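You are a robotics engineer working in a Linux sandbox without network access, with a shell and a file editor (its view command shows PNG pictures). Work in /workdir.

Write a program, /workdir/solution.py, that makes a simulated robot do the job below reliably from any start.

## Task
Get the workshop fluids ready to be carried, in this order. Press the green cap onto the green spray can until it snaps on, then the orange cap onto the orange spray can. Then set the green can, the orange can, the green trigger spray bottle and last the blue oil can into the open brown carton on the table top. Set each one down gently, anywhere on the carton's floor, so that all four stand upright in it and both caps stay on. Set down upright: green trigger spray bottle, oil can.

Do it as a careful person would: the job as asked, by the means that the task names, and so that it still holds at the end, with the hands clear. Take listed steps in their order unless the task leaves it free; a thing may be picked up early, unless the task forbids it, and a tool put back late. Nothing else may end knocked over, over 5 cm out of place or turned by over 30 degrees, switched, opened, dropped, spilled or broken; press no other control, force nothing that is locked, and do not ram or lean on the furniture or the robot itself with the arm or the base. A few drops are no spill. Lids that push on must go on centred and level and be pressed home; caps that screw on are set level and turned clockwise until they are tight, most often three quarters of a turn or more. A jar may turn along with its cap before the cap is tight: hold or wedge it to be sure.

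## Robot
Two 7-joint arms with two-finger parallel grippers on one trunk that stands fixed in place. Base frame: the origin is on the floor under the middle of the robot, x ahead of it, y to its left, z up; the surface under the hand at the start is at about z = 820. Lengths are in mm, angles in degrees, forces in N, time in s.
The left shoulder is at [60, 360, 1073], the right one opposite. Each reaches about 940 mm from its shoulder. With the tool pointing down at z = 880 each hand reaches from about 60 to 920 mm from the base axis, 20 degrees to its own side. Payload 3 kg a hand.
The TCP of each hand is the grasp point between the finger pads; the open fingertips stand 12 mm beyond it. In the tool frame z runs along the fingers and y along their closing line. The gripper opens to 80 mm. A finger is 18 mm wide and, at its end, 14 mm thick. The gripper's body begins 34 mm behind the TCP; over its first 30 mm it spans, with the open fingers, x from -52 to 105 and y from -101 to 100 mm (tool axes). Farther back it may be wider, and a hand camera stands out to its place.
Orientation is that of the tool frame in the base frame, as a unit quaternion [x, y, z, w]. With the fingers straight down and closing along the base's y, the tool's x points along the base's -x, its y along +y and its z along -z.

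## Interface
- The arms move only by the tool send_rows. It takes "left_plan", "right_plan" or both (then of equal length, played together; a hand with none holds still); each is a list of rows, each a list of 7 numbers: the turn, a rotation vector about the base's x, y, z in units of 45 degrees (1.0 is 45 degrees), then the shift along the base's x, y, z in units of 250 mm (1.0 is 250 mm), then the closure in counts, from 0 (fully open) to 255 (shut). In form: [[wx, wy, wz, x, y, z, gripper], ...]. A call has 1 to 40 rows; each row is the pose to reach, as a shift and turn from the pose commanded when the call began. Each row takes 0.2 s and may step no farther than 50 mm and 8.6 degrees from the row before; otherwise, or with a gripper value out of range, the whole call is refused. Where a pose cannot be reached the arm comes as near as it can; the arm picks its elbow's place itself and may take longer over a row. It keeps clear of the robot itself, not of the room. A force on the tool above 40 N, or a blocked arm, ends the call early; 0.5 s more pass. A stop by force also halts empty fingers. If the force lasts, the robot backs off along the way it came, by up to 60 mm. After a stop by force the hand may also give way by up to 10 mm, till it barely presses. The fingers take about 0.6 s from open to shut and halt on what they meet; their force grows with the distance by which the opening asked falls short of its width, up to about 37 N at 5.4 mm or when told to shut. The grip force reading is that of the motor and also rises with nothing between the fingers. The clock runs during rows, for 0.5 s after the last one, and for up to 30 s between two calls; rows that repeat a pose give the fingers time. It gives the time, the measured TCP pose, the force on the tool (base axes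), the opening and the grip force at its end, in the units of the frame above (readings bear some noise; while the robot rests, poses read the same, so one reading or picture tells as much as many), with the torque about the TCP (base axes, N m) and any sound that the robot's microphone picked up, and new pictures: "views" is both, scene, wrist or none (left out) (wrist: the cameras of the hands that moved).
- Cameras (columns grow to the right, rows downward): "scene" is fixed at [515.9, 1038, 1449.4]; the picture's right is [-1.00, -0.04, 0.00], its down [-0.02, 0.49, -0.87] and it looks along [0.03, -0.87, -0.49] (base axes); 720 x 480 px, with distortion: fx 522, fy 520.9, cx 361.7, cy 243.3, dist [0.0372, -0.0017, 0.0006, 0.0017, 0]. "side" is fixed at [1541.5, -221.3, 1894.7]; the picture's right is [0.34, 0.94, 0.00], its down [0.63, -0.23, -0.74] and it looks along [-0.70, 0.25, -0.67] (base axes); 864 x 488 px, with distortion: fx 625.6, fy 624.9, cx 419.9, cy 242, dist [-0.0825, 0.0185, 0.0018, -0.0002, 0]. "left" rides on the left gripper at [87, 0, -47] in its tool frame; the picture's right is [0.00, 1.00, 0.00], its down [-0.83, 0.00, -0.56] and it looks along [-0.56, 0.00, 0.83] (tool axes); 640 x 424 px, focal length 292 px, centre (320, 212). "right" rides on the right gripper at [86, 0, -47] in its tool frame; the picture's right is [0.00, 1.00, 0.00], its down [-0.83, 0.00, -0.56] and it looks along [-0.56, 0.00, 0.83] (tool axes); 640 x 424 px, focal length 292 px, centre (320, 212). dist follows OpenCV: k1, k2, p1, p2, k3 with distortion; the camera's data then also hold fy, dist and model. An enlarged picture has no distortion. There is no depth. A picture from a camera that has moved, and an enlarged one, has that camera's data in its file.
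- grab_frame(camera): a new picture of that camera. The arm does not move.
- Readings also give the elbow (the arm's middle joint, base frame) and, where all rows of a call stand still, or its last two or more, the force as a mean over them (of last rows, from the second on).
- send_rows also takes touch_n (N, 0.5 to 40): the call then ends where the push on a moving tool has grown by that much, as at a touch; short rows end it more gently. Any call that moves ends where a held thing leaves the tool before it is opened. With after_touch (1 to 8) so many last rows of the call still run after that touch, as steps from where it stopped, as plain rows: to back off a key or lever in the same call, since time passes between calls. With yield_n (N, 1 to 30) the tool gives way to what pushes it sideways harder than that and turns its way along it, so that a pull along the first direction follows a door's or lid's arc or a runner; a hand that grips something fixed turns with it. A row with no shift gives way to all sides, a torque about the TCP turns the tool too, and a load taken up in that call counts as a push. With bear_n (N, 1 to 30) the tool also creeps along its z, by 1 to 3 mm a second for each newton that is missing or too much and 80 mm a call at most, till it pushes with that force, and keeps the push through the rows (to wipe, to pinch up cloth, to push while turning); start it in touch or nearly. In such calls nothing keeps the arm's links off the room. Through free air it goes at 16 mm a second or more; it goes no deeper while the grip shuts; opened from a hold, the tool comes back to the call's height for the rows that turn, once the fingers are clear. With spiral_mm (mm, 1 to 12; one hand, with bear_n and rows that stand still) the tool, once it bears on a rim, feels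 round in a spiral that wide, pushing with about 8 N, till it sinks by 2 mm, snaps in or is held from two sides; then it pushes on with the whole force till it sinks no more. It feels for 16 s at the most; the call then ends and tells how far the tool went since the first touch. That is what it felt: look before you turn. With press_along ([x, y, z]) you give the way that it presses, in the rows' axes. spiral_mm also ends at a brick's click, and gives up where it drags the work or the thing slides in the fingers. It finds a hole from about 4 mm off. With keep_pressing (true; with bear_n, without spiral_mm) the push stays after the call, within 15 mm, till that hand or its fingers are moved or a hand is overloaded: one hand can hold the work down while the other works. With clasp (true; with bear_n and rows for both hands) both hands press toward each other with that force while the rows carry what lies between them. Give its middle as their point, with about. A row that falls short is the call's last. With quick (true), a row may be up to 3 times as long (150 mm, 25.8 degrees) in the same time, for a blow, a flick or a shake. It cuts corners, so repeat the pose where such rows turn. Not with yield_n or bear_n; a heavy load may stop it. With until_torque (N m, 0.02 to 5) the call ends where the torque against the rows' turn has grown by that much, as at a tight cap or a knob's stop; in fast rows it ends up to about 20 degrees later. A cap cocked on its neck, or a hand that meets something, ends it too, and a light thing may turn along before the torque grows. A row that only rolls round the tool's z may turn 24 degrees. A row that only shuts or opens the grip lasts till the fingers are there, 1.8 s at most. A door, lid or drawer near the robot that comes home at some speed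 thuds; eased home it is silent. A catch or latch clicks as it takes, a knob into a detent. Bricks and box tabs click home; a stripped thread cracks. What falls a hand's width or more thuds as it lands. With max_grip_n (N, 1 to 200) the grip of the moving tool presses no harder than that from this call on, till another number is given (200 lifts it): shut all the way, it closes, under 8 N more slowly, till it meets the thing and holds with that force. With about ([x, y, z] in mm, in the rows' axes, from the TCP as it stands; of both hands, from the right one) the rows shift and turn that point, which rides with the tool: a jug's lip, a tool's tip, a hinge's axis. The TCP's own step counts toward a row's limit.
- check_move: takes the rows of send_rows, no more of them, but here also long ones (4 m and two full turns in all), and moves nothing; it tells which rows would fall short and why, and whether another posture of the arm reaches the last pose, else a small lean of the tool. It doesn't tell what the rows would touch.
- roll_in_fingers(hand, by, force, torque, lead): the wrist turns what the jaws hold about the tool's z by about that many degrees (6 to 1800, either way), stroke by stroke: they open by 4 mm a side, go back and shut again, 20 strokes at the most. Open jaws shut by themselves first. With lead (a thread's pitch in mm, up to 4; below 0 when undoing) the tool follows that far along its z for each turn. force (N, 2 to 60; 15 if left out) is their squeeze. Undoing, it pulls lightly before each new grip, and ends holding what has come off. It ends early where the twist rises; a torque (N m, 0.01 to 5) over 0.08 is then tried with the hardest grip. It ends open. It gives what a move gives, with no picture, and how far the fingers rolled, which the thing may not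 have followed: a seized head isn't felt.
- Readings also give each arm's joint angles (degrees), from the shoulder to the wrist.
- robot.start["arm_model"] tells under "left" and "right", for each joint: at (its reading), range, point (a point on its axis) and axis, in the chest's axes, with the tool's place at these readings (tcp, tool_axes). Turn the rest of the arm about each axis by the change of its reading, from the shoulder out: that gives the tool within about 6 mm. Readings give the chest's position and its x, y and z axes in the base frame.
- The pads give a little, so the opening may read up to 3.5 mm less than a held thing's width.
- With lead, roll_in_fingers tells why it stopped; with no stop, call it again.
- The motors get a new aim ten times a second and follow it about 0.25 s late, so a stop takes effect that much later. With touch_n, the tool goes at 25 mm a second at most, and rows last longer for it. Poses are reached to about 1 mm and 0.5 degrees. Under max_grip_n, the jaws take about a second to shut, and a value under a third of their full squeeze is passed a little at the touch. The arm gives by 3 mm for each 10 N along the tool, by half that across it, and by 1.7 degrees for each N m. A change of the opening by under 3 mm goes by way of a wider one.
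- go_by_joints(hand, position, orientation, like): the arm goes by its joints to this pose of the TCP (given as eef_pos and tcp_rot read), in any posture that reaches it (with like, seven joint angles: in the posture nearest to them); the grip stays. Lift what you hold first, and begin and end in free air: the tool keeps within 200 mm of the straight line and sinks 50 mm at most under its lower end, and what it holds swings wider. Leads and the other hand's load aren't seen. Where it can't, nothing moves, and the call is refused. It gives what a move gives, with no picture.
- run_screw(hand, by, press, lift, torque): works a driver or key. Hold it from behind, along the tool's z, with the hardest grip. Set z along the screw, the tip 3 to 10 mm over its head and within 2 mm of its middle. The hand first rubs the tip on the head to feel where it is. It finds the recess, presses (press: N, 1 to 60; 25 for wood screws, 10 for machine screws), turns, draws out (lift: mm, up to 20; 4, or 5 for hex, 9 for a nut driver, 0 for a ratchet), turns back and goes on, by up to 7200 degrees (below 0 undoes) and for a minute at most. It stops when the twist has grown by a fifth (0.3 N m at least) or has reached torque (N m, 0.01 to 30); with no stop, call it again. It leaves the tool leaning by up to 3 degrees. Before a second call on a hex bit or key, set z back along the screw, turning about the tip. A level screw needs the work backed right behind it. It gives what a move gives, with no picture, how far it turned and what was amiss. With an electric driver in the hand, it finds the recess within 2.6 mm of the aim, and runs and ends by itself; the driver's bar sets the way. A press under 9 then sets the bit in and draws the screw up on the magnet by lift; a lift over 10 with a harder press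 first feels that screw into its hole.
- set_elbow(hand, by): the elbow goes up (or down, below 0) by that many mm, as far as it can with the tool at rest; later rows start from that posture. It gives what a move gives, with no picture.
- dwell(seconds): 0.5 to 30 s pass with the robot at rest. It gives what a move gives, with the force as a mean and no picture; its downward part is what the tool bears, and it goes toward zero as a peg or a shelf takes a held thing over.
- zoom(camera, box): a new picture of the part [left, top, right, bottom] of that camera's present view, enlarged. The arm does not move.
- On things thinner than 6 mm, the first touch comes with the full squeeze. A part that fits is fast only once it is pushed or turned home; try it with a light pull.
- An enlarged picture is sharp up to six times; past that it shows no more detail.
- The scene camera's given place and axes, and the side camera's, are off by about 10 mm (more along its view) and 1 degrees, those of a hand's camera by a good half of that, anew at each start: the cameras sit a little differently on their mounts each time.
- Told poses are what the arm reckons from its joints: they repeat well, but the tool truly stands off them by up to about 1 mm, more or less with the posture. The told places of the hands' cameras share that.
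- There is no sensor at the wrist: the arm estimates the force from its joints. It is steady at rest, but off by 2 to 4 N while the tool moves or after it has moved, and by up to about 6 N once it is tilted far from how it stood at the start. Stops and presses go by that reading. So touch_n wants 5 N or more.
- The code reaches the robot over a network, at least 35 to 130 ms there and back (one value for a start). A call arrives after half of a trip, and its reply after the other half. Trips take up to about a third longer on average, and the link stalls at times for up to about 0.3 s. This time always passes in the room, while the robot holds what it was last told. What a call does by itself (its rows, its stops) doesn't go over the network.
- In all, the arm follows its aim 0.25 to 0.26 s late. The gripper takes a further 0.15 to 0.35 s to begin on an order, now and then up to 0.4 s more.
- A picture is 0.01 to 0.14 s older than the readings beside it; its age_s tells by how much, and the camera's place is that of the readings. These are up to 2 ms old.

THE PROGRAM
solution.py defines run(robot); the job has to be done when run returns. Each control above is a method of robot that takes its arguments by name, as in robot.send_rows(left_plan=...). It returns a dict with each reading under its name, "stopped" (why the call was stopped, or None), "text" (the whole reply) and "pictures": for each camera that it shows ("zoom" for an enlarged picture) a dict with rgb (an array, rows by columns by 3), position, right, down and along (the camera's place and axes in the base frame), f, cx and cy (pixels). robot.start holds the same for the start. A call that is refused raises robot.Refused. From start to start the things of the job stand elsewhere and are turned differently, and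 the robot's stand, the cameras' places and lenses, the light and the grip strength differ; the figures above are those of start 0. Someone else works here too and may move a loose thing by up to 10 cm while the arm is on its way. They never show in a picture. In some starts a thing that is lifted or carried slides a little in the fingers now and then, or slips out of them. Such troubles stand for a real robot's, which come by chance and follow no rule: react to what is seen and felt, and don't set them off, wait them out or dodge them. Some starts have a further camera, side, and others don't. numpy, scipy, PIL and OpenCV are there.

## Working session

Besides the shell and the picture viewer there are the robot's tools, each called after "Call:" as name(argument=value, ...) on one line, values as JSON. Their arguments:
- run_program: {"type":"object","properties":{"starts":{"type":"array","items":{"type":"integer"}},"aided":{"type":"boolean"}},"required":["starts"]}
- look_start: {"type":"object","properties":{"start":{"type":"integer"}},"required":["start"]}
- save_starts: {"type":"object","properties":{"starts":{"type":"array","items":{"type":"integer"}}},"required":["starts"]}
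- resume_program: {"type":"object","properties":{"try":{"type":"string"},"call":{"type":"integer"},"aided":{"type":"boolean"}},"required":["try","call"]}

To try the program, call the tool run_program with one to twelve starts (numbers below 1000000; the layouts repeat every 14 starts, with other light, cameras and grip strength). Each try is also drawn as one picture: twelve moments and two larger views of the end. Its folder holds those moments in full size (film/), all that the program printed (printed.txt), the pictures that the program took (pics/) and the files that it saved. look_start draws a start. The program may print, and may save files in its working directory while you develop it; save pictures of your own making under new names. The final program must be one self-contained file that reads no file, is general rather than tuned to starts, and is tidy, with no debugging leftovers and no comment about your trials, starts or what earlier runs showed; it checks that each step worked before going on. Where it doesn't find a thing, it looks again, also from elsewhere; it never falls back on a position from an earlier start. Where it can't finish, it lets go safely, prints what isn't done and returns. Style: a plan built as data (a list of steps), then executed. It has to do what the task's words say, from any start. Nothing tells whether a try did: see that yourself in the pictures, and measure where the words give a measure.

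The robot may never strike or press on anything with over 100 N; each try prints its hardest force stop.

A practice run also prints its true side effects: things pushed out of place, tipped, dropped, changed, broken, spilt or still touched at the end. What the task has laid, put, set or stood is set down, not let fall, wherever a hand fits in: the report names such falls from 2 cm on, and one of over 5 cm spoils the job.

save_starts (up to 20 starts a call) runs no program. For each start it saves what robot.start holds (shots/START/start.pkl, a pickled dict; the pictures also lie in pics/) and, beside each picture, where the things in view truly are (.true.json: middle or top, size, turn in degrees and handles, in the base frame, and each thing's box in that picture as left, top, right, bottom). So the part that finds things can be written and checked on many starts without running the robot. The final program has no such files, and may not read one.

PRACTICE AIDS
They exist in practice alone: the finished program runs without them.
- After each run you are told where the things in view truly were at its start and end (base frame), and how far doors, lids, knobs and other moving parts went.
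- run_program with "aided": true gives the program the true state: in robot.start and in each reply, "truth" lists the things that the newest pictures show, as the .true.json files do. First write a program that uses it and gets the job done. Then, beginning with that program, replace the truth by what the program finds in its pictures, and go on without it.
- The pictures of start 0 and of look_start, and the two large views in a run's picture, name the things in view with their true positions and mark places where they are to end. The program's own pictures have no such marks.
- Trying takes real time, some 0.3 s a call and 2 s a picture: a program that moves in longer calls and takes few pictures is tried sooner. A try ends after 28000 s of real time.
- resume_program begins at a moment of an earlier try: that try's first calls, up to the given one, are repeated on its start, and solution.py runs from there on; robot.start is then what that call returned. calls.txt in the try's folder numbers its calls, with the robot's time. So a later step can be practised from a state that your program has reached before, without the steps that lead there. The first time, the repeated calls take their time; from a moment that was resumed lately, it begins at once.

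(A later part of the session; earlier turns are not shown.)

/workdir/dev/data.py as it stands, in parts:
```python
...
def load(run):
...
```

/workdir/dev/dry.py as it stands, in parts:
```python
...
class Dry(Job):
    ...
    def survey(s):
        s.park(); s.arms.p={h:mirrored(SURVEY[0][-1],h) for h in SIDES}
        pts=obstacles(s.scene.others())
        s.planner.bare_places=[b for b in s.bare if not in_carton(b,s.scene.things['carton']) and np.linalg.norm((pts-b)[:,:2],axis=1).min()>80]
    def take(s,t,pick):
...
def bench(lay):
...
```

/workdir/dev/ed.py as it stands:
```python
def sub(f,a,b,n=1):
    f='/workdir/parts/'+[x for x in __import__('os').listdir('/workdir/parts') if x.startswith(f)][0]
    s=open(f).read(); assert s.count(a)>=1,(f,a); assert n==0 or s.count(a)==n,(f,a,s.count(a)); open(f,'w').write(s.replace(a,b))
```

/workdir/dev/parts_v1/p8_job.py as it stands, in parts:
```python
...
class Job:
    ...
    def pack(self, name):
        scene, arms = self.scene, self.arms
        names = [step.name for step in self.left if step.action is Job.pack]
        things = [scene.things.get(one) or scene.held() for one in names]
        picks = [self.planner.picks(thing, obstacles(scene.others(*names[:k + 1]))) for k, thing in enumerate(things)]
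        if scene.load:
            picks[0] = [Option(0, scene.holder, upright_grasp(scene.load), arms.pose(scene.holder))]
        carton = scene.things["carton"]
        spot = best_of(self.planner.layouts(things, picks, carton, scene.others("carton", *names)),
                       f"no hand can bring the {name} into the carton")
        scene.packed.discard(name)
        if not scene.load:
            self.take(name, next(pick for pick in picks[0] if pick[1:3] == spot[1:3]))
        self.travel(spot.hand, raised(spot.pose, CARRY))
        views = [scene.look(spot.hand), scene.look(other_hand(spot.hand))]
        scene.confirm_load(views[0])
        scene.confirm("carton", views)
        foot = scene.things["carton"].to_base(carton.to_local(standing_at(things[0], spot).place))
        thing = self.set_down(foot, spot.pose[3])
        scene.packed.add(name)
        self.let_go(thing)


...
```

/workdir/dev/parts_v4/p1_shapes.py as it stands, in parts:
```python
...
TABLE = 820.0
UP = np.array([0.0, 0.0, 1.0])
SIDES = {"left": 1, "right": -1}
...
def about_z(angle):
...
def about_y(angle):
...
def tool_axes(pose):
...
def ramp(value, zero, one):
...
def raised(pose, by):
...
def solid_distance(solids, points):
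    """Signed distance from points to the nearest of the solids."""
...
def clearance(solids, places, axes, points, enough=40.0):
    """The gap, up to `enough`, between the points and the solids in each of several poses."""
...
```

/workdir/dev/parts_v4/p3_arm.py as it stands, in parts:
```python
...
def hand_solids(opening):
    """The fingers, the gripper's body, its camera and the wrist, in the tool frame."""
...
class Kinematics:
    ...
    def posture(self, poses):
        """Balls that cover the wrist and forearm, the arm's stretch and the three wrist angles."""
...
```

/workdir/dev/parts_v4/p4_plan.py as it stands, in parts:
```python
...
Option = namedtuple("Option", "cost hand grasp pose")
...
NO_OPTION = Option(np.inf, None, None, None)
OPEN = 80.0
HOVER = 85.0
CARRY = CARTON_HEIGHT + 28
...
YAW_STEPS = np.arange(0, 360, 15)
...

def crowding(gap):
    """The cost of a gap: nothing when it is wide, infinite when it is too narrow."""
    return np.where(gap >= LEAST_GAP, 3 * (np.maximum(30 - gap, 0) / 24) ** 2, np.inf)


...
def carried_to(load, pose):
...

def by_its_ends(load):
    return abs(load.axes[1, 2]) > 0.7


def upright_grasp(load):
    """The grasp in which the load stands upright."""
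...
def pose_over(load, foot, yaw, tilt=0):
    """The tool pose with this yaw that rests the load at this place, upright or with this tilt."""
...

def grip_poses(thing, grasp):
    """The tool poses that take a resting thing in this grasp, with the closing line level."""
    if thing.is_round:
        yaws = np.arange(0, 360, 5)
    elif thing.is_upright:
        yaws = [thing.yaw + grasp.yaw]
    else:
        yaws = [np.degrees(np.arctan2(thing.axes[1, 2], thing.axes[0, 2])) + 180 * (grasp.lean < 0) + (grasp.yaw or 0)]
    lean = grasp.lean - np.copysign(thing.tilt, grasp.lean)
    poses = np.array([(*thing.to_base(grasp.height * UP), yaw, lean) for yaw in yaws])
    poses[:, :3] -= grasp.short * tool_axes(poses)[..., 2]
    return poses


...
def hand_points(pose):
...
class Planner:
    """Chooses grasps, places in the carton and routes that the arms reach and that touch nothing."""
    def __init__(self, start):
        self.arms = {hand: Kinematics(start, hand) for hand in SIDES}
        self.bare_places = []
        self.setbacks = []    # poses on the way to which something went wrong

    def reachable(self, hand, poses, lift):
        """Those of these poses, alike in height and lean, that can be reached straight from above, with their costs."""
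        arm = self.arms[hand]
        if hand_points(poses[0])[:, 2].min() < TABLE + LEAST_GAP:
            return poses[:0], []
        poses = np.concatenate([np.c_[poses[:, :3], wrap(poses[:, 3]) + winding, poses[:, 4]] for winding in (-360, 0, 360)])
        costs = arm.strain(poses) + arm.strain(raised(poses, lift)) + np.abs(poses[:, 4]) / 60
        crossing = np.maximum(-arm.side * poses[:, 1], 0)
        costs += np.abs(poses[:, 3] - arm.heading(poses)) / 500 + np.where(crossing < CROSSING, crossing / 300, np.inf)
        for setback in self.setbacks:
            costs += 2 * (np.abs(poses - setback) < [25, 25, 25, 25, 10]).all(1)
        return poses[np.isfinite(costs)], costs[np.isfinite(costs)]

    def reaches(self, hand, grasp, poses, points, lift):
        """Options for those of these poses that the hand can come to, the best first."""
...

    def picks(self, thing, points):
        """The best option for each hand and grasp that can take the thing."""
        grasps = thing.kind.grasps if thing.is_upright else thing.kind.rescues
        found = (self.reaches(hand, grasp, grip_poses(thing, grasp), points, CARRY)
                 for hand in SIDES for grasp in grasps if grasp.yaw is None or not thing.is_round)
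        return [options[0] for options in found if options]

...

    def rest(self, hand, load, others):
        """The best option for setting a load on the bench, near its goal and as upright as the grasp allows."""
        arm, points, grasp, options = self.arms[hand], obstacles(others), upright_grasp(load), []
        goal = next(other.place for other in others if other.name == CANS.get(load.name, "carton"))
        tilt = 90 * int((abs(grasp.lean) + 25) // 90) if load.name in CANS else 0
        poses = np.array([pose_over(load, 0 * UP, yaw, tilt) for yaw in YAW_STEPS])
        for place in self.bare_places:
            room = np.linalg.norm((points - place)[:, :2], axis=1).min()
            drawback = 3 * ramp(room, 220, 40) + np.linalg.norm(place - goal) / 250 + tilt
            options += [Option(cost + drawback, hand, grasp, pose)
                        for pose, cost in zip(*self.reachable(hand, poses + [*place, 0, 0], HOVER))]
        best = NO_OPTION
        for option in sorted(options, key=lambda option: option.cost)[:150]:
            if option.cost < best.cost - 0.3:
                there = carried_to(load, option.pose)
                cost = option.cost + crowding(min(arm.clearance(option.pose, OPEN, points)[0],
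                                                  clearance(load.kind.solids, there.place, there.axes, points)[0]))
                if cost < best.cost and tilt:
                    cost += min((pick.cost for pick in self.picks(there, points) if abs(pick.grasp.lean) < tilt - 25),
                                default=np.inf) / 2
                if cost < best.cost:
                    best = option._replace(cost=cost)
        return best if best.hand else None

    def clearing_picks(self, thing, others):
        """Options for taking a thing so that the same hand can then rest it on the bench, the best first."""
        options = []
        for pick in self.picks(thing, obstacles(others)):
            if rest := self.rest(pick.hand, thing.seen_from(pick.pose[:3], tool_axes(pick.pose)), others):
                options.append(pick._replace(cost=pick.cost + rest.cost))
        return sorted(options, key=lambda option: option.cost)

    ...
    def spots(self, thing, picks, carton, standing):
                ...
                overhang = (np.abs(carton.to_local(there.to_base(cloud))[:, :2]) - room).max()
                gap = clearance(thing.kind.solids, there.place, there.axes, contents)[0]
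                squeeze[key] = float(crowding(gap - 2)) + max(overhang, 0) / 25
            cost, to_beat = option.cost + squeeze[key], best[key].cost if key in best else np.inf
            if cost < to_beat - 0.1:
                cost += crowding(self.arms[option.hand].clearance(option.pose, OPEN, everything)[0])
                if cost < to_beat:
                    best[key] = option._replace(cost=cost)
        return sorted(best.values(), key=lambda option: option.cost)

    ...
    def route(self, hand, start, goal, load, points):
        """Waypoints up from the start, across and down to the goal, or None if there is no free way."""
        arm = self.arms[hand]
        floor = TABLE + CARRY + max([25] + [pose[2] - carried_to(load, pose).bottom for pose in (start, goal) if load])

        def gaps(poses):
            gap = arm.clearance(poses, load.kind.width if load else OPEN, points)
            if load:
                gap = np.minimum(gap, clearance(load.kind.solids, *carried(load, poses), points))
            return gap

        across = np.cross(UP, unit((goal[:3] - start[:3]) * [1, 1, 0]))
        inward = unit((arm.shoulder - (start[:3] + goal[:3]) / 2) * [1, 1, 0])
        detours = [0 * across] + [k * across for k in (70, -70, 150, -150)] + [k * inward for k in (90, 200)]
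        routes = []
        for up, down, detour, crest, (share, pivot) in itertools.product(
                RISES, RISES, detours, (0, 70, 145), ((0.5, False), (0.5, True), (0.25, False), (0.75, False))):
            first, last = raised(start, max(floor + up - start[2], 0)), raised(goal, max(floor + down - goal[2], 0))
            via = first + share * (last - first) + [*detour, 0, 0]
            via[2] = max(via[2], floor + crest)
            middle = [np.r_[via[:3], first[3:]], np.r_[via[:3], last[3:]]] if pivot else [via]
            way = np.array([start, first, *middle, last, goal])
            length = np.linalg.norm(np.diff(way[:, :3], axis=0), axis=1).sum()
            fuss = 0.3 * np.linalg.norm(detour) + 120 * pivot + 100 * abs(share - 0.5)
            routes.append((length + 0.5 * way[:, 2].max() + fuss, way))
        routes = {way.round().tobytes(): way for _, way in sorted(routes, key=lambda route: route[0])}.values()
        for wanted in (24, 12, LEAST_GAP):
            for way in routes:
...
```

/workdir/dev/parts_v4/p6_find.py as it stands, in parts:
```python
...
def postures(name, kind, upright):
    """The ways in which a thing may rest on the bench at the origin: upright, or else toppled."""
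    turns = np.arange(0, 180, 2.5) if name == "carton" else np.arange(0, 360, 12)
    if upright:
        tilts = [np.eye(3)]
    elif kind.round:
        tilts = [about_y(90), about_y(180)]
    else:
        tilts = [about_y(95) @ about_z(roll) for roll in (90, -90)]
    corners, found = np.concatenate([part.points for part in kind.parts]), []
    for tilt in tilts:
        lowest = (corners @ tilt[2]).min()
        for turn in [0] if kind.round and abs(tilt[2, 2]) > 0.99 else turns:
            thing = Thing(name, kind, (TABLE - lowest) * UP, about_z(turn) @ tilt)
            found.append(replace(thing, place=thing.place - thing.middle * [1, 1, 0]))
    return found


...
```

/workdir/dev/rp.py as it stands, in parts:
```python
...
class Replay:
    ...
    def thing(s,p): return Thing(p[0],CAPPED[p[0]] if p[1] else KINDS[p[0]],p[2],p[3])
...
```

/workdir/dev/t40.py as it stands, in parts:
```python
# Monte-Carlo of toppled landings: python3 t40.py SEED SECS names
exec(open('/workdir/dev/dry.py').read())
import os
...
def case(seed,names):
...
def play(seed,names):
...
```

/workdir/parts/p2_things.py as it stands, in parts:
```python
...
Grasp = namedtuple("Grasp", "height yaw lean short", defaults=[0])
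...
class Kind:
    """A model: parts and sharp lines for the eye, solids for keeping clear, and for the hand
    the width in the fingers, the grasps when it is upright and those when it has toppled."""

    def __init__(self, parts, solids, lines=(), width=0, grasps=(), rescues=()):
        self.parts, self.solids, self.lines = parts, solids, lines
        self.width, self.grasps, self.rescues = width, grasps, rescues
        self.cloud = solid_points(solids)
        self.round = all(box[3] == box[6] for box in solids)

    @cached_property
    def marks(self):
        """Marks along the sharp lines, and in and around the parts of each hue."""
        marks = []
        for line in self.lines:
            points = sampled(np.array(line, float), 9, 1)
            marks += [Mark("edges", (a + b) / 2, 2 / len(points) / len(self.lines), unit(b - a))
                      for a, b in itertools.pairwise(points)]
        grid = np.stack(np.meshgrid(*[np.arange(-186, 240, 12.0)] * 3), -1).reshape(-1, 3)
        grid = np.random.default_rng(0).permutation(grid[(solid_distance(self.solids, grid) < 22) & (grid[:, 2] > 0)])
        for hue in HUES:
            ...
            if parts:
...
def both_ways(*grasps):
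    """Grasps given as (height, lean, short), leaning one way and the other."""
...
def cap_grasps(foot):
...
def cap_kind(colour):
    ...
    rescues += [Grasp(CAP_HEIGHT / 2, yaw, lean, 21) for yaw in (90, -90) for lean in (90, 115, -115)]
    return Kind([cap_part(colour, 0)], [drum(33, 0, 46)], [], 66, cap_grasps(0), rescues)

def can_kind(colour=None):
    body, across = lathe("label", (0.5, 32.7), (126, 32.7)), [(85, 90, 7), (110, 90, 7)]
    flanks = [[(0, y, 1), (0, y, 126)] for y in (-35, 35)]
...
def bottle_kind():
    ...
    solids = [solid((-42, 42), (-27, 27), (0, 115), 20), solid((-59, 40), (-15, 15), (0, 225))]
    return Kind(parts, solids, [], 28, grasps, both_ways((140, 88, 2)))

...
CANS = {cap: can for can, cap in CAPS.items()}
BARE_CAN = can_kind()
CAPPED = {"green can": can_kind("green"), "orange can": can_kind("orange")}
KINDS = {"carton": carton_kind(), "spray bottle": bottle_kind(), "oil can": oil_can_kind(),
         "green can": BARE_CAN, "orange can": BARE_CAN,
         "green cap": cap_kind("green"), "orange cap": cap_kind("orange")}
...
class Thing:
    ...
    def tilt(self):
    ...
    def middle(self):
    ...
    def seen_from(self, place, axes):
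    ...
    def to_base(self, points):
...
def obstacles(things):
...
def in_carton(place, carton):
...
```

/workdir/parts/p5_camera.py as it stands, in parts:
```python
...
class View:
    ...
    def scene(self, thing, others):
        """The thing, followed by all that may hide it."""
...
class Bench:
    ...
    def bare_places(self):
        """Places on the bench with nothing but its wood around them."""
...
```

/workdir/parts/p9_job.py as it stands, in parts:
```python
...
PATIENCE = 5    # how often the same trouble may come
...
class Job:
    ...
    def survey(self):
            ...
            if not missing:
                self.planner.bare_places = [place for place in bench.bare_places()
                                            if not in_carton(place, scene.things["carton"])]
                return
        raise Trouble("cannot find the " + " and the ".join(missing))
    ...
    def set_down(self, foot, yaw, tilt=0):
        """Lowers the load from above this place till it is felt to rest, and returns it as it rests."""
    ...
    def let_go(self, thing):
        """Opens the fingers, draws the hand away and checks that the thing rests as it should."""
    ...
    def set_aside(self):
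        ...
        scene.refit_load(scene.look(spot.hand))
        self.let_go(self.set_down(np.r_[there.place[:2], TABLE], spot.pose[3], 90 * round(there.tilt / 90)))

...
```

```bash
cd /workdir/dev; export OPENBLAS_NUM_THREADS=1; grep FAIL o1.txt | cut -d' ' -f1 | tr '\n' ',' > cache/f_can.txt; grep FAIL o2.txt | cut -d' ' -f1 | tr '\n' ',' > cache/f_bot.txt
cat > t41.py <<'EOF'
exec(open('/workdir/dev/t40.py').read().split("if __name__")[0])
r0=Planner.route
def route(s,hand,a,b,load,pts):
    w=r0(s,hand,a,b,load,pts)
    if w is None:
        print_(hand,a.round(),b.round(),[np.round(x) for x in s.arms[hand].posture(np.array([a,raised(a,120),raised(b,80),b]))[1:]])
    return w
print_=print; Planner.route=route; PATIENCE=2
for seed,n in ((29,0),(88,0),(158,0),(269,0),(376,0),(1000,1),(1369,1)):
    print_(play(seed,[['green can','orange can'],['spray bottle']][n])[1][:60])
EOF
python3 t41.py | cut -c1-260
```

```text
right [ 736. -378.  888.   36.  -32.] [ 847. -434. 1068.   60.   58.] [array([689., 704., 678., 665.]), array([17., 17., 60., 63.]), array([ 93., 106.,  71.,  67.]), array([ -29.,  -33.,  -94., -102.])]
right [ 736. -378. 1048.   36.  -32.] [ 550. -335. 1068.   90.   58.] [array([713., 753., 488., 464.]), array([18., 20., 54., 55.]), array([113., 128.,  89.,  83.]), array([ -35.,  -40., -121., -129.])]
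29 L13 green can FAIL [ 675. -422.] dir36 t90 gap120 carton 
right [ 836. -234.  890.  156.    0.] [ 652. -337. 1015.  -75.  -90.] [array([699., 713., 615., 616.]), array([ 0.,  0., 70., 67.]), array([ 67.,  83., 118., 115.]), array([-147., -147.,   52.,   45.])]
right [ 836. -234. 1010.  156.    0.] [ 604. -336. 1015.  -60.  -90.] [array([713., 747., 625., 625.]), array([ 0.,  0., 60., 56.]), array([ 83.,  99., 129., 125.]), array([-147., -147.,   48.,   41.])]
88 L7 green can FAIL [ 816. -225.] dir-24 t90 gap50 carton [
left [704. 372. 888.  12. -32.] [ 599.  475. 1068.  -75.   58.] [array([678., 695., 537., 516.]), array([ 5.,  5., 55., 56.]), array([ 95., 109.,  88.,  82.]), array([   8.,    9., -119., -126.])]
left [ 704.  372. 1068.   12.  -32.] [ 601.  475. 1068. -105.   58.] [array([711., 756., 627., 605.]), array([ 5.,  7., 43., 41.]), array([119., 136., 114., 106.]), array([  10.,   12., -130., -136.])]
158 L5 orange can FAIL [630. 356.] dir12 t90 gap66 spray bot
right [ 844. -433.  890.   12.    0.] [ 700. -487. 1015.  -90.  -90.] [array([700., 715., 660., 661.]), array([ 0.,  0., 75., 72.]), array([ 68.,  83., 117., 115.]), array([-17., -17.,  59.,  52.])]
right [ 844. -433.  990.   12.    0.] [ 650. -487. 1015.  -90.  -90.] [array([711., 741., 622., 623.]), array([ 0.,  0., 71., 68.]), array([ 80.,  97., 117., 115.]), array([-17., -17.,  53.,  46.])]
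269 L12 green can FAIL [ 866. -428.] dir-168 t90 gap98 carto
right [ 903. -370.  888.   60.   32.] [ 505. -279. 1068.   15.  -58.] [array([711., 716., 636., 608.]), array([34., 31.,  4.,  3.]), array([ 59.,  70., 135., 124.]), array([-81., -75.,  -4.,  -3.])]
right [ 903. -370.  988.   60.   32.] [ 555. -330. 1068.    0.  -58.] [array([714., 735., 676., 650.]), array([32., 30.,  3.,  3.]), array([ 67.,  81., 140., 129.]), array([-76., -69.,   4.,   3.])]
right [ 903. -370. 1068.   60.   32.] [ 750. -385. 1068.  -90.  -58.] [array([725., 759., 669., 653.]), array([30., 29., 55., 54.]), array([78., 86., 97., 91.]), array([-70., -66.,  70.,  63.])]
376 L5 green can FAIL [ 940. -305.] dir-120 t90 gap69 carton
left [805. 322. 872.  12.  -7.] [ 252. -181. 1045. -195.   88.] [array([683., 696., 673., 670.]), array([ 2.,  2., 62., 56.]), array([ 69.,  83., 137., 133.]), array([  14.,   14., -125., -133.])]
left [ 805.  322. 1052.   12.   -7.] [ 252. -230. 1045. -180.   88.] [array([710., 752., 658., 656.]), array([ 2.,  2., 70., 67.]), array([ 92., 109., 123., 120.]), array([  14.,   15., -121., -128.])]
1000 L2 spray bottle FAIL [754. 317.] dir12 t95 gap125 carto
left [809. 333. 872.  24.  -7.] [ 601.  422. 1045. -105.   88.] [array([685., 698., 608., 604.]), array([ 3.,  3., 63., 59.]), array([ 69.,  83., 125., 121.]), array([  24.,   25., -130., -137.])]
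left [ 809.  333. 1052.   24.   -7.] [ 550.  422. 1045.  -90.   88.] [array([712., 753., 517., 512.]), array([ 3.,  3., 67., 65.]), array([ 93., 109., 113., 110.]), array([  25.,   26., -133., -141.])]
1369 L7 spray bottle FAIL [765. 307.] dir24 t95 gap4 carton 
```

```bash
cd /workdir/dev; export OPENBLAS_NUM_THREADS=1; python3 - <<'EOF'
from ed import sub
sub('p4','''        floor = TABLE + CARRY + max([25] + [pose[2] - carried_to(load, pose).bottom for pose in (start, goal) if load])
''','''        floors = [TABLE + CARRY + max(25, pose[2] - carried_to(load, pose).bottom if load else 0)
                  for pose in (start, goal)]
''')
sub('p4','''            first, last = raised(start, max(floor + up - start[2], 0)), raised(goal, max(floor + down - goal[2], 0))
''','''            first = raised(start, max(floors[0] + up - start[2], 0))
            last = raised(goal, max(floors[1] + down - goal[2], 0))
''')
sub('p4','via[2] = max(via[2], floor + crest)','via[2] = max(via[2], max(floors) + crest)')
s=open('../parts/p4_plan.py').read()
a=s.index('    def rest(self'); b=s.index('    def clearing_picks')
s=s[:a]+'''    def rest(self, hand, load, others, below=270):
        """The best option for setting a load on the bench, as upright as the grasp allows, or None."""
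        lean = abs(upright_grasp(load).lean)
        least = 90 * int((lean + 25) // 90) if load.name in CANS else 0
        options = (self.rest_tilted(hand, load, others, tilt) for tilt in load.kind.tilts if least <= tilt < below)
        return next(filter(None, options), None)

    def rest_tilted(self, hand, load, others, tilt):
        """The best place near its goal for a load with this tilt. If it is to lie, it must be possible to turn it up."""
        arm, points, grasp, options = self.arms[hand], obstacles(others), upright_grasp(load), []
        goal = next(other.place for other in others if other.name == CANS.get(load.name, "carton"))
        poses = np.array([pose_over(load, 0 * UP, yaw, tilt) for yaw in YAW_STEPS])
        for place in self.bare_places:
            room = np.linalg.norm((points - place)[:, :2], axis=1).min()
            drawback = 3 * ramp(room, 220, 40) + np.linalg.norm(place - goal) / 250 + tilt
            options += [Option(cost + drawback, hand, grasp, pose)
                        for pose, cost in zip(*self.reachable(hand, poses + [*place, 0, 0], HOVER))]
        best, turns_up = NO_OPTION, {}
        for option in sorted(options, key=lambda option: option.cost)[:150]:
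            if option.cost < best.cost - 0.3:
                there = carried_to(load, option.pose)
                cost = option.cost + crowding(min(arm.clearance(option.pose, OPEN, points)[0],
                                                  clearance(load.kind.solids, there.place, there.axes, points)[0]))
                if cost < best.cost and tilt:
                    picks = self.picks(there, points)
                    for pick in picks:
                        if pick[1:3] not in turns_up:
                            turns_up[pick[1:3]] = self.rest(pick.hand, taken(there, pick), others, tilt)
                    cost += min((pick.cost for pick in picks if turns_up[pick[1:3]]), default=np.inf) / 2
                if cost < best.cost:
                    best = option._replace(cost=cost)
        return best if best.hand else None

'''+s[b:]
open('../parts/p4_plan.py','w').write(s)
sub('p4','self.rest(pick.hand, thing.seen_from(pick.pose[:3], tool_axes(pick.pose)), others)','self.rest(pick.hand, taken(thing, pick), others)')
sub('p4','''def by_its_ends(load):''','''def taken(thing, option):
    return thing.seen_from(option.pose[:3], tool_axes(option.pose))


def by_its_ends(load):''')
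sub('p2','''    the width in the fingers, the grasps when it is upright and those when it has toppled."""

    def __init__(self, parts, solids, lines=(), width=0, grasps=(), rescues=()):
        self.parts, self.solids, self.lines = parts, solids, lines
        self.width, self.grasps, self.rescues = width, grasps, rescues
''','''    the width in the fingers, the grasps when it is upright, those when it has toppled and the tilts it can rest at."""

    def __init__(self, parts, solids, lines=(), width=0, grasps=(), rescues=(), tilts=(0, 90)):
        self.parts, self.solids, self.lines = parts, solids, lines
        self.width, self.grasps, self.rescues, self.tilts = width, grasps, rescues, tilts
''')
sub('p2','cap_grasps(0), rescues)','cap_grasps(0), rescues, (0, 90, 180))')
sub('p2','both_ways((140, 88, 2)))','both_ways((140, 88, 2)), (0, 95))')
sub('p2','[(85, 90, 7), (110, 90, 7)]','[(55, 90, 7), (85, 90, 7), (110, 90, 7), (16, 122, 6)]')
sub('p6','''    if upright:
        tilts = [np.eye(3)]
    elif kind.round:
        tilts = [about_y(90), about_y(180)]
    else:
        tilts = [about_y(95) @ about_z(roll) for roll in (90, -90)]
''','''    rolls = (0,) if kind.round else (90, -90)
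    tilts = [np.eye(3)] if upright else [about_y(tilt) @ about_z(roll) for tilt in kind.tilts[1:] for roll in rolls]
''')
sub('p9','''        self.let_go(self.set_down(np.r_[there.place[:2], TABLE], spot.pose[3], 90 * round(there.tilt / 90)))''','''        tilt = min(there.kind.tilts, key=lambda tilt: abs(tilt - there.tilt))
        self.let_go(self.set_down(np.r_[there.place[:2], TABLE], spot.pose[3], tilt))''')
EOF
(python3 t40.py $(cat cache/f_can.txt) 500 'green can,orange can' > o1.txt 2>&1 &  python3 t40.py $(cat cache/f_bot.txt) 500 'spray bottle' > o2.txt 2>&1; wait); tail -n1 o1.txt o2.txt;  grep FAIL o1.txt | sed 's/no hand has a way to work on the ...//; s/ can FAIL//' | cut -c1-130 | head -50; awk '{print $NF}' o1.txt o2.txt | sort -n | tail -5
```

```text
==> o1.txt <==
109 runs 47 failed

==> o2.txt <==
94 runs 91 failed
0 L11 orange [808. 124.] dir180 t90 gap79 carton [] [''] 0s
12 L8 green [ 689. -184.] dir-12 t90 gap1 carton [] [''] 1s
18 L12 green [ 883. -384.] dir-72 t90 gap1 carton [] [''] 1s
20 L12 green [ 899. -485.] dir84 t90 gap105 carton [] [''] 1s
38 L3 green [ 917. -236.] dir84 t90 gap27 carton [] [''] 1s
44 L9 green [ 920. -299.] dir-72 t90 gap92 carton [] [''] 1s
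54 L4 green [ 984. -393.] dir108 t90 gap210 carton [] [''] 1s
56 L5 orange [705. 186.] dir24 t90 gap0 carton ['oil can'] [''] 1s
76 L7 orange [778. 308.] dir168 t90 gap56 carton [] [''] 0s
96 L11 orange [885. 126.] dir-96 t90 gap132 carton [] [''] 0s
102 L6 green [ 541. -234.] dir-168 t90 gap33 carton [] [''] 1s
109 L7 orange [793. 338.] dir-132 t90 gap38 carton [] [''] 0s
119 L5 orange [719. 197.] dir-156 t90 gap3 carton ['oil can'] [''] 1s
126 L4 green [1033. -274.] dir24 t90 gap177 carton [] [''] 1s
136 L13 green [ 962. -232.] dir-144 t90 gap33 carton [] [''] 1s
142 L0 green [ 868. -138.] dir180 t90 gap39 carton [] [''] 1s
143 L12 green [ 902. -595.] dir-120 t90 gap215 carton [] [''] 1s
149 L4 green [ 921. -389.] dir-72 t90 gap187 carton [] [''] 1s
155 L1 green [ 635. -299.] dir-12 t90 gap29 carton [] [''] 1s
157 L0 green [ 953. -303.] dir-60 t90 gap151 carton [] [''] 1s
170 L11 orange [937. 128.] dir-144 t90 gap166 carton [] [''] 0s
172 L4 green [ 895. -267.] dir-36 t90 gap69 carton [] [''] 1s
174 L4 orange [787. 235.] dir0 t90 gap1 carton [] [''] 0s
177 L9 green [ 889. -272.] dir-84 t90 gap66 carton [] [''] 1s
207 L1 green [ 698. -289.] dir168 t90 gap20 carton [] [''] 1s
213 L2 orange [780. 188.] dir144 t90 gap55 spray bottle [] [''] 0s
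227 L5 green [ 871. -545.] dir84 t90 gap294 carton [] [''] 1s
238 L9 green [ 904. -247.] dir96 t90 gap42 carton [] [''] 1s
244 L13 green [ 797. -311.] dir12 t90 gap66 carton [] [''] 1s
246 L9 green [ 946. -181.] dir-168 t90 gap40 carton [] [''] 1s
249 L9 orange [726. 278.] dir-12 t90 gap27 carton [] [''] 0s
255 L2 orange [909. 134.] dir-156 t90 gap58 carton [] [''] 0s
258 L7 green [ 715. -202.] dir-24 t90 gap39 carton [] [''] 1s
259 L2 orange [777. 168.] dir156 t90 gap35 carton [] [''] 0s
266 L5 green [ 773. -214.] dir12 t90 gap3 carton [] [''] 1s
281 L7 green [ 960. -218.] dir-72 t90 gap54 carton [] [''] 1s
286 L4 green [ 890. -364.] dir84 t90 gap155 carton [] [''] 1s
316 L0 orange [742. 368.] dir156 t90 gap49 carton [] [''] 0s
319 L12 green [ 926. -643.] dir-84 t90 gap268 carton [] [''] 1s
326 L3 green [ 866. -118.] dir180 t90 gap5 carton [] [''] 1s
329 L9 green [ 976. -511.] dir-72 t90 gap311 carton [] [''] 1s
336 L5 orange [689. 196.] dir36 t90 gap8 oil can [] [''] 1s
344 L2 orange [820. 136.] dir144 t90 gap44 carton [] [''] 0s
347 L9 green [ 879. -241.] dir120 t90 gap31 carton [] [''] 1s
348 L3 green [1001. -277.] dir-132 t90 gap147 carton [] [''] 1s
368 L13 green [ 769. -267.] dir-156 t90 gap0 carton [] [''] 1s
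371 L13 green [ 964. -207.] dir24 t90 gap8 carton [] [''] 1s
7s
7s
8s
8s
9s
```

```bash
cd /workdir/dev; export OPENBLAS_NUM_THREADS=1; grep FAIL o2.txt | cut -d' ' -f1 | tr '\n' ',' > cache/f_bot.txt; grep FAIL o1.txt | cut -d' ' -f1 | tr '\n' ',' > cache/f_can.txt; cat > t42.py <<'EOF'
exec(open('/workdir/dev/t40.py').read().split("if __name__")[0])
import collections
K=KINDS['spray bottle']
pts=np.concatenate([np.concatenate([a+(b-a)*s for s in np.linspace(0,1,12) for a,b in [(p.points,np.roll(p.points,k,0)) for k in (1,2,3,40)]]) for p in K.parts])
t=postures('spray bottle',K,False)[0]
cands=[]
for lean in (45,55,65,75,88,100,112,125):
  for sg in (1,-1):
    for h,short in ((140,2),(140,5),(140,8)):
        g=Grasp(h,None,sg*lean,short); p=grip_poses(t,g)[0]; S=hand_solids(80); L=(t.to_base(pts)-p[:3])@tool_axes(p)
        a,b,c=solid_distance(S[:5],L).min(),solid_distance(S[5:],L).min(),hand_points(p)[:,2].min()-TABLE
        if a>4 and b>3 and c>6: print(g,a.round(1),b.round(1),c.round(1)); cands.append(g); break
C=collections.Counter()
for seed in map(int,filter(None,open('cache/f_bot.txt').read().split(','))):
    lay,name,W,st,bare,sn,pk=case(seed,['spray bottle']); P=Planner(st); t=W[name]
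    free=P.picks(t,np.array([[0,0,900.]])); cart=P.picks(t,obstacles([W['carton']]))
    C['unreachable' if not free else 'carton' if not cart else 'other']+=1
    for g in cands:
        if any(P.reaches(h,g,grip_poses(t,g),obstacles([W['carton']]),CARRY) for h in SIDES): C[g.lean]+=1
    C['any']+=any(P.reaches(h,g,grip_poses(t,g),obstacles([W['carton']]),CARRY) for h in SIDES for g in cands)
print(C)
EOF
python3 t42.py
```

```text
Grasp(height=140, yaw=None, lean=75, short=2) 12.1 3.6 7.5
Grasp(height=140, yaw=None, lean=-75, short=2) 12.1 3.6 7.5
Grasp(height=140, yaw=None, lean=88, short=2) 18.5 5.3 9.2
Grasp(height=140, yaw=None, lean=-88, short=2) 18.5 5.3 9.2
Grasp(height=140, yaw=None, lean=100, short=8) 5.1 4.9 15.5
Grasp(height=140, yaw=None, lean=-100, short=2) 9.6 4.3 9.5
Counter({'carton': 69, 'any': 36, -100: 31, 100: 27, 'unreachable': 20, 75: 4, 'other': 2, -75: 2, 88: 2, -88: 2})
```

```bash
cd /workdir/dev; export OPENBLAS_NUM_THREADS=1; cat > t43.py <<'EOF'
exec(open('/workdir/dev/t40.py').read().split("if __name__")[0])
for seed in (1030,1036,1083,1175,1181,1199,1208,1213,1261,1284,1348):
    lay,name,W,st,bare,sn,pk=case(seed,['spray bottle']); P=Planner(st); t=W[name]; pts=obstacles([W['carton']]); out=[]
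    for lean in (88,-88,100,-100):
        p=grip_poses(t,Grasp(140,None,lean,2)); a=P.arms['left']
        out.append(f"{lean}: reach{len(P.reachable('left',p,CARRY)[0])} hand{clearance(hand_solids(80),p[:,:3],tool_axes(p),pts)[0]:.0f} all{a.clearance(p,80,pts)[0]:.0f}")
    print(seed,p[0].round(),*out)
EOF
python3 t43.py
```

```text
1030 [466. 277. 842. 312.  -5.] 88: reach0 hand40 all40 -88: reach0 hand40 all40 100: reach0 hand40 all40 -100: reach1 hand40 all40
1036 [460. 300. 842. 336.  -5.] 88: reach0 hand40 all40 -88: reach0 hand40 all40 100: reach1 hand40 all40 -100: reach1 hand40 all40
1083 [501. 280. 842. 336.  -5.] 88: reach0 hand40 all40 -88: reach0 hand40 all40 100: reach1 hand40 all40 -100: reach1 hand40 all40
1175 [452. 277. 842.  24.  -5.] 88: reach0 hand40 all40 -88: reach0 hand40 all40 100: reach1 hand40 all40 -100: reach1 hand40 all40
1181 [411. 269. 842. 324.  -5.] 88: reach0 hand40 all40 -88: reach0 hand40 all40 100: reach0 hand40 all40 -100: reach1 hand40 all40
1199 [356. 274. 842. 324.  -5.] 88: reach0 hand40 all40 -88: reach0 hand40 all40 100: reach1 hand40 all40 -100: reach1 hand40 all40
1208 [456. 264. 842.  12.  -5.] 88: reach0 hand40 all40 -88: reach0 hand40 all40 100: reach1 hand40 all40 -100: reach1 hand40 all40
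1213 [455. 285. 842. 348.  -5.] 88: reach0 hand40 all40 -88: reach0 hand40 all40 100: reach1 hand40 all40 -100: reach1 hand40 all40
1261 [580. 118. 842.  36.  -5.] 88: reach1 hand5 all5 -88: reach1 hand5 all5 100: reach1 hand4 all4 -100: reach1 hand4 all4
1284 [450. 142. 842. 240.  -5.] 88: reach1 hand-2 all-2 -88: reach1 hand-2 all-2 100: reach1 hand-2 all-2 -100: reach1 hand-2 all-2
1348 [385. 302. 842. 300.  -5.] 88: reach0 hand40 all40 -88: reach0 hand40 all40 100: reach0 hand40 all40 -100: reach1 hand40 all40
```

```bash
cd /workdir/dev; export OPENBLAS_NUM_THREADS=1; python3 - <<'EOF'
from ed import sub
sub('p2','''    return Kind(parts, solids, [], 28, grasps, both_ways((140, 88, 2)), (0, 95))''','''    rescues = [Grasp(140, None, lean, short) for lean, short in ((88, 2), (-88, 2), (75, 2), (-75, 2), (98, 5), (-100, 2))]
    return Kind(parts, solids, [], 28, grasps, rescues, (0, 95))''')
EOF
cat > t44.py <<'EOF'
exec(open('/workdir/dev/lib.py').read())
for name,K in (('spray bottle',KINDS['spray bottle']),('green can',CAPPED['green can']),('green can',BARE_CAN)):
  pts=np.concatenate([np.concatenate([a+(b-a)*s for s in np.linspace(0,1,24) for a,b in [(p.points,np.roll(p.points,k,0)) for k in (1,2,3,40)]]) for p in K.parts])
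  t=postures(name,K,False)[0]
  for g in K.rescues:
        p=grip_poses(t,g)[0]; S=hand_solids(80); L=(t.to_base(pts)-p[:3])@tool_axes(p)
        print(name,tuple(g),solid_distance(S[:5],L).min().round(1),solid_distance(S[5:],L).min().round(1),(hand_points(p)[:,2].min()-TABLE).round(1))
EOF
python3 t44.py; python3 t40.py $(cat cache/f_bot.txt) 500 'spray bottle' > o2.txt 2>&1; tail -n1 o2.txt; grep " ok " o2.txt | grep -c "'spray bottle', 'spray bottle'"; grep FAIL o2.txt | grep -v "no hand has" | cut -c1-160
```

```text
spray bottle (140, None, 88, 2) 18.5 5.3 9.2
spray bottle (140, None, -88, 2) 18.5 5.3 9.2
spray bottle (140, None, 75, 2) 12.1 3.6 7.5
spray bottle (140, None, -75, 2) 12.1 3.6 7.5
spray bottle (140, None, 98, 5) 6.2 4.6 12.8
spray bottle (140, None, -100, 2) 9.6 4.3 9.5
green can (55, None, 90, 7) 8.3 7.3 27.8
green can (55, None, -90, 7) 8.3 7.3 27.8
green can (85, None, 90, 7) 8.3 7.3 27.8
green can (85, None, -90, 7) 8.3 7.3 27.8
green can (110, None, 90, 7) 8.2 7.3 27.8
green can (110, None, -90, 7) 8.2 7.3 27.8
green can (16, None, 122, 6) 4.1 7.3 16.1
green can (16, None, -122, 6) 4.1 7.3 22.4
green can (160, None, 58, 6) 6.6 7.6 22.4
green can (160, None, -58, 6) 6.6 7.6 16.1
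green can (55, None, 90, 7) 8.3 7.3 27.7
green can (55, None, -90, 7) 8.3 7.3 27.7
green can (85, None, 90, 7) 8.3 7.3 27.7
green can (85, None, -90, 7) 8.3 7.3 27.7
green can (110, None, 90, 7) 8.3 7.3 27.7
green can (110, None, -90, 7) 8.3 7.3 27.7
green can (16, None, 122, 6) 4.1 7.3 16.0
green can (16, None, -122, 6) 4.1 7.3 22.3
green can (116, None, 62, 6) 5.7 7.3 22.7
green can (116, None, -62, 6) 5.7 7.3 22.7
91 runs 57 failed
0
```

```bash
cd /workdir/dev; export OPENBLAS_NUM_THREADS=1; python3 - <<'EOF'
from ed import sub
sub('p2','(16, 122, 6)]','(17, 119, 7)]')
EOF
python3 t44.py | grep 119; sed 's#/workdir/parts/#/workdir/dev/parts_v4/#' lib.py > lib4.py; sed 's#dev/lib.py#dev/lib4.py#' dry.py > dry4.py; sed 's#dev/dry.py#dev/dry4.py#' t40.py > t40_4.py
(python3 t40.py 2000 500 'green cap,orange cap' > o1.txt 2>&1 &  python3 t40_4.py 2000 500 'green cap,orange cap' > o2.txt 2>&1; wait); tail -n1 o1.txt o2.txt; n=$(( $(wc -l < o1.txt) < $(wc -l < o2.txt) ? $(wc -l < o1.txt) : $(wc -l < o2.txt) )); paste <(head -$((n-1)) o1.txt | cut -d' ' -f5) <(head -$((n-1)) o2.txt | cut -d' ' -f5) | sort | uniq -c; awk '{print $NF}' o1.txt | sort -n | tail -3 | xargs; awk '{print $NF}' o2.txt | sort -n | tail -3 | xargs;  grep FAIL o1.txt | sed 's/no hand has a way to work on the ...//; s/ cap FAIL//' | cut -c1-130 | head -40
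```

```text
green can (17, None, 119, 7) 4.4 7.3 23.2
green can (17, None, -119, 7) 4.4 7.3 23.6
green can (17, None, 119, 7) 4.4 7.3 23.1
green can (17, None, -119, 7) 4.4 7.3 23.5
==> o1.txt <==
27 runs 0 failed

==> o2.txt <==
42 runs 1 failed
     27 ok	ok
51s 53s 53s
23s 28s 31s
```

```bash
cd /workdir/dev; export OPENBLAS_NUM_THREADS=1; python3 - <<'EOF'
from ed import sub
sub('p4','''        best, turns_up = NO_OPTION, {}
''','''        best = NO_OPTION
''')
sub('p4','''                    picks = self.picks(there, points)
                    for pick in picks:
                        if pick[1:3] not in turns_up:
                            turns_up[pick[1:3]] = self.rest(pick.hand, taken(there, pick), others, tilt)
                    cost += min((pick.cost for pick in picks if turns_up[pick[1:3]]), default=np.inf) / 2
                if cost < best.cost:
                    best = option._replace(cost=cost)
        return best if best.hand else None
''','''                    picks = (pick for pick in cheapest_first(self.picks(there, points))
                             if self.turns_up(there, pick, others, tilt))
                    cost += next(picks, NO_OPTION).cost / 2
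                if cost < best.cost:
                    best = option._replace(cost=cost)
        return best if best.hand else None

    def turns_up(self, thing, pick, others, tilt):
        """Whether a thing that lies with this tilt can be rested with less once it is in this grasp."""
        key = (thing.name, pick.hand, pick.grasp, tilt)
        if key not in self.verdicts:
            self.verdicts[key] = bool(self.rest(pick.hand, taken(thing, pick), others, tilt))
        return self.verdicts[key]
''')
sub('p4','''        self.bare_places = []
''','''        self.bare_places, self.verdicts = [], {}
''')
sub('p4','''    def reachable(self''','''    def note_bench(self, bare_places):
        self.bare_places, self.verdicts = bare_places, {}

    def reachable(self''')
sub('p4','sorted(options, key=lambda option: option.cost)','cheapest_first(options)',0)
sub('p4','sorted(best.values(), key=lambda option: option.cost)','cheapest_first(best.values())')
sub('p4','''def crowding(gap):''','''def cheapest_first(options):
    return sorted(options, key=lambda option: option.cost)


def crowding(gap):''')
sub('p9','''                self.planner.bare_places = [place for place in bench.bare_places()
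                                            if not in_carton(place, scene.things["carton"])]
''','''                carton = scene.things["carton"]
                self.planner.note_bench([place for place in bench.bare_places() if not in_carton(place, carton)])
''')
s=open('dry.py').read().replace("s.planner.bare_places=[b for b in s.bare if not in_carton(b,s.scene.things['carton']) and np.linalg.norm((pts-b)[:,:2],axis=1).min()>80]","s.planner.note_bench([b for b in s.bare if not in_carton(b,s.scene.things['carton']) and np.linalg.norm((pts-b)[:,:2],axis=1).min()>80])")
open('dry.py','w').write(s)
EOF
(python3 t40.py 2000 550 'green cap,orange cap' > o1.txt 2>&1 &  python3 t40.py 3000 550 'green cap,orange cap' > o2.txt 2>&1; wait); tail -n1 o1.txt o2.txt; awk '{print $NF}' o1.txt | sort -n | tail -3 | xargs;  cat o1.txt o2.txt | grep FAIL | sed 's/no hand has a way to work on the ...//; s/ cap FAIL//' | cut -c1-130 | head -40
```

```text
==> o1.txt <==
34 runs 1 failed

==> o2.txt <==
35 runs 1 failed
25s 28s 180s
2033 L12 green [ 844. -405.] dir0 t180 gap53 green can ['green cap'] [''] 180s
3034 L3 green [ 662. -364.] dir0 t180 gap104 green can ['green can'] [''] 220s
```

```bash
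cd /workdir/dev; export OPENBLAS_NUM_THREADS=1; cat > t45.py <<'EOF'
exec(open('/workdir/dev/t40.py').read().split("if __name__")[0])
P_=builtins.print
c0=Planner.clearing_picks
def cp(s,t,o):
    t0=time.time(); r=c0(s,t,o); P_(t.name,t.middle.round(),round(t.tilt),np.degrees(np.arctan2(t.axes[1,2],t.axes[0,2])).round(),[(x.hand[0],x.grasp.lean,x.grasp.yaw,round(float(x.cost))) for x in r],'picks',[(x.hand[0],x.grasp.lean,x.grasp.yaw) for x in s.picks(t,obstacles(o))],round(time.time()-t0)); return r
Planner.clearing_picks=cp; PATIENCE=1
P_(play(int(sys.argv[1]),['green cap','orange cap'])[1])
EOF
(python3 t45.py 2033 > o1.txt 2>&1 & python3 t45.py 3034 > o2.txt 2>&1; wait); cut -c1-330 o1.txt o2.txt
```

```text
green cap [ 844. -405.  842.] 180 0.0 [('r', 180, None, 183), ('r', -180, None, 183), ('r', -165, None, 185), ('r', 165, None, 185)] picks [('r', 165, None), ('r', -165, None), ('r', 180, None), ('r', -180, None)] 6
green cap [ 650. -480.  843.] 180 30.0 [] picks [('r', 122, None), ('r', 148, None), ('r', -148, None), ('r', 165, None), ('r', -165, None), ('r', 180, None), ('r', -180, None)] 43
green cap [ 650. -480.  843.] 180 30.0 [] picks [('r', 122, None), ('r', 148, None), ('r', -148, None), ('r', 165, None), ('r', -165, None), ('r', 180, None), ('r', -180, None)] 42
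2033 L12 green cap FAIL [ 844. -405.] dir0 t180 gap53 green can ['green cap'] ['no hand has a way to work on the gre'] 91s
green cap [ 662. -364.  842.] 180 0.0 [] picks [('r', 122, None), ('r', 148, None), ('r', -148, None), ('r', 165, None), ('r', -165, None), ('r', 180, None), ('r', -180, None)] 39
green can [ 812. -285.  893.] 0 0.0 [('r', 62, None, 5), ('r', -62, None, 5)] picks [('r', 62, None), ('r', -62, None)] 0
green cap [ 662. -364.  842.] 180 0.0 [] picks [('r', 122, None), ('r', 148, None), ('r', -148, None), ('r', 165, None), ('r', -165, None), ('r', 180, None), ('r', -180, None)] 44
green cap [ 662. -364.  842.] 180 0.0 [] picks [('r', 122, None), ('r', 148, None), ('r', -148, None), ('r', 165, None), ('r', -165, None), ('r', 180, None), ('r', -180, None)] 43
3034 L3 green cap FAIL [ 662. -364.] dir0 t180 gap104 green can ['green can'] ['no hand has a way to work on the gre'] 127s
```

```bash
cd /workdir/dev; export OPENBLAS_NUM_THREADS=1; python3 - <<'EOF'
from ed import sub
s=open('../parts/p4_plan.py').read()
a=s.index('    def turns_up(self'); b=s.index('    def clearing_picks')
s=s[:a]+'''    def ways_up(self, thing, others, tilt):
        """The hands and grasps with which a thing that lies with this tilt can be rested with less."""
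        if (thing.name, tilt) not in self.known_ways:
            self.known_ways[thing.name, tilt] = [
                (hand, grasp) for hand, grasp in ways_to_take(thing)
                if self.rest(hand, taken(thing, grip_poses(thing, grasp)[0]), others, tilt)]
        return self.known_ways[thing.name, tilt]

'''+s[b:]
open('../parts/p4_plan.py','w').write(s)
sub('p4','self.verdicts','self.known_ways',0)
sub('p4','''                    picks = (pick for pick in cheapest_first(self.picks(there, points))
                             if self.turns_up(there, pick, others, tilt))
                    cost += next(picks, NO_OPTION).cost / 2
''','''                    picks = self.picks(there, points, self.ways_up(there, others, tilt))
                    cost += min((pick.cost for pick in picks), default=np.inf) / 2
''')
sub('p4','cheapest_first(options)[:150]','cheapest_first(options)[:600]')
sub('p4','''def taken(thing, option):
    return thing.seen_from(option.pose[:3], tool_axes(option.pose))
''','''def taken(thing, pose):
    return thing.seen_from(pose[:3], tool_axes(pose))
''')
sub('p4','taken(thing, pick), others)','taken(thing, pick.pose), others)')
sub('p4','''    def picks(self, thing, points):
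        """The best option for each hand and grasp that can take the thing."""
        grasps = thing.kind.grasps if thing.is_upright else thing.kind.rescues
        found = (self.reaches(hand, grasp, grip_poses(thing, grasp), points, CARRY)
                 for hand in SIDES for grasp in grasps if grasp.yaw is None or not thing.is_round)
''','''    def picks(self, thing, points, ways=None):
        """The best option for each hand and grasp that can take the thing."""
        found = (self.reaches(hand, grasp, grip_poses(thing, grasp), points, CARRY)
                 for hand, grasp in (ways_to_take(thing) if ways is None else ways))
''')
sub('p4','''def grip_poses(thing, grasp):''','''def ways_to_take(thing):
    grasps = thing.kind.grasps if thing.is_upright else thing.kind.rescues
    return [(hand, grasp) for hand in SIDES for grasp in grasps if grasp.yaw is None or not thing.is_round]


def grip_poses(thing, grasp):''')
EOF
(python3 t45.py 2033 > o1.txt 2>&1 & python3 t45.py 3034 > o2.txt 2>&1; wait); cut -c1-330 o1.txt o2.txt
```

```text
green cap [ 844. -405.  842.] 180 0.0 [('r', 180, None, 183), ('r', -180, None, 183), ('r', -165, None, 185), ('r', 165, None, 185)] picks [('r', 165, None), ('r', -165, None), ('r', 180, None), ('r', -180, None)] 4
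green cap [ 650. -480.  843.] 180 30.0 [] picks [('r', 122, None), ('r', 148, None), ('r', -148, None), ('r', 165, None), ('r', -165, None), ('r', 180, None), ('r', -180, None)] 5
green cap [ 650. -480.  843.] 180 30.0 [] picks [('r', 122, None), ('r', 148, None), ('r', -148, None), ('r', 165, None), ('r', -165, None), ('r', 180, None), ('r', -180, None)] 3
2033 L12 green cap FAIL [ 844. -405.] dir0 t180 gap53 green can ['green cap'] ['no hand has a way to work on the gre'] 13s
green cap [ 662. -364.  842.] 180 0.0 [] picks [('r', 122, None), ('r', 148, None), ('r', -148, None), ('r', 165, None), ('r', -165, None), ('r', 180, None), ('r', -180, None)] 4
green can [ 812. -285.  893.] 0 0.0 [('r', 62, None, 5), ('r', -62, None, 5)] picks [('r', 62, None), ('r', -62, None)] 0
green cap [ 662. -364.  842.] 180 0.0 [] picks [('r', 122, None), ('r', 148, None), ('r', -148, None), ('r', 165, None), ('r', -165, None), ('r', 180, None), ('r', -180, None)] 4
green cap [ 662. -364.  842.] 180 0.0 [] picks [('r', 122, None), ('r', 148, None), ('r', -148, None), ('r', 165, None), ('r', -165, None), ('r', 180, None), ('r', -180, None)] 2
3034 L3 green cap FAIL [ 662. -364.] dir0 t180 gap104 green can ['green can'] ['no hand has a way to work on the gre'] 11s
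```

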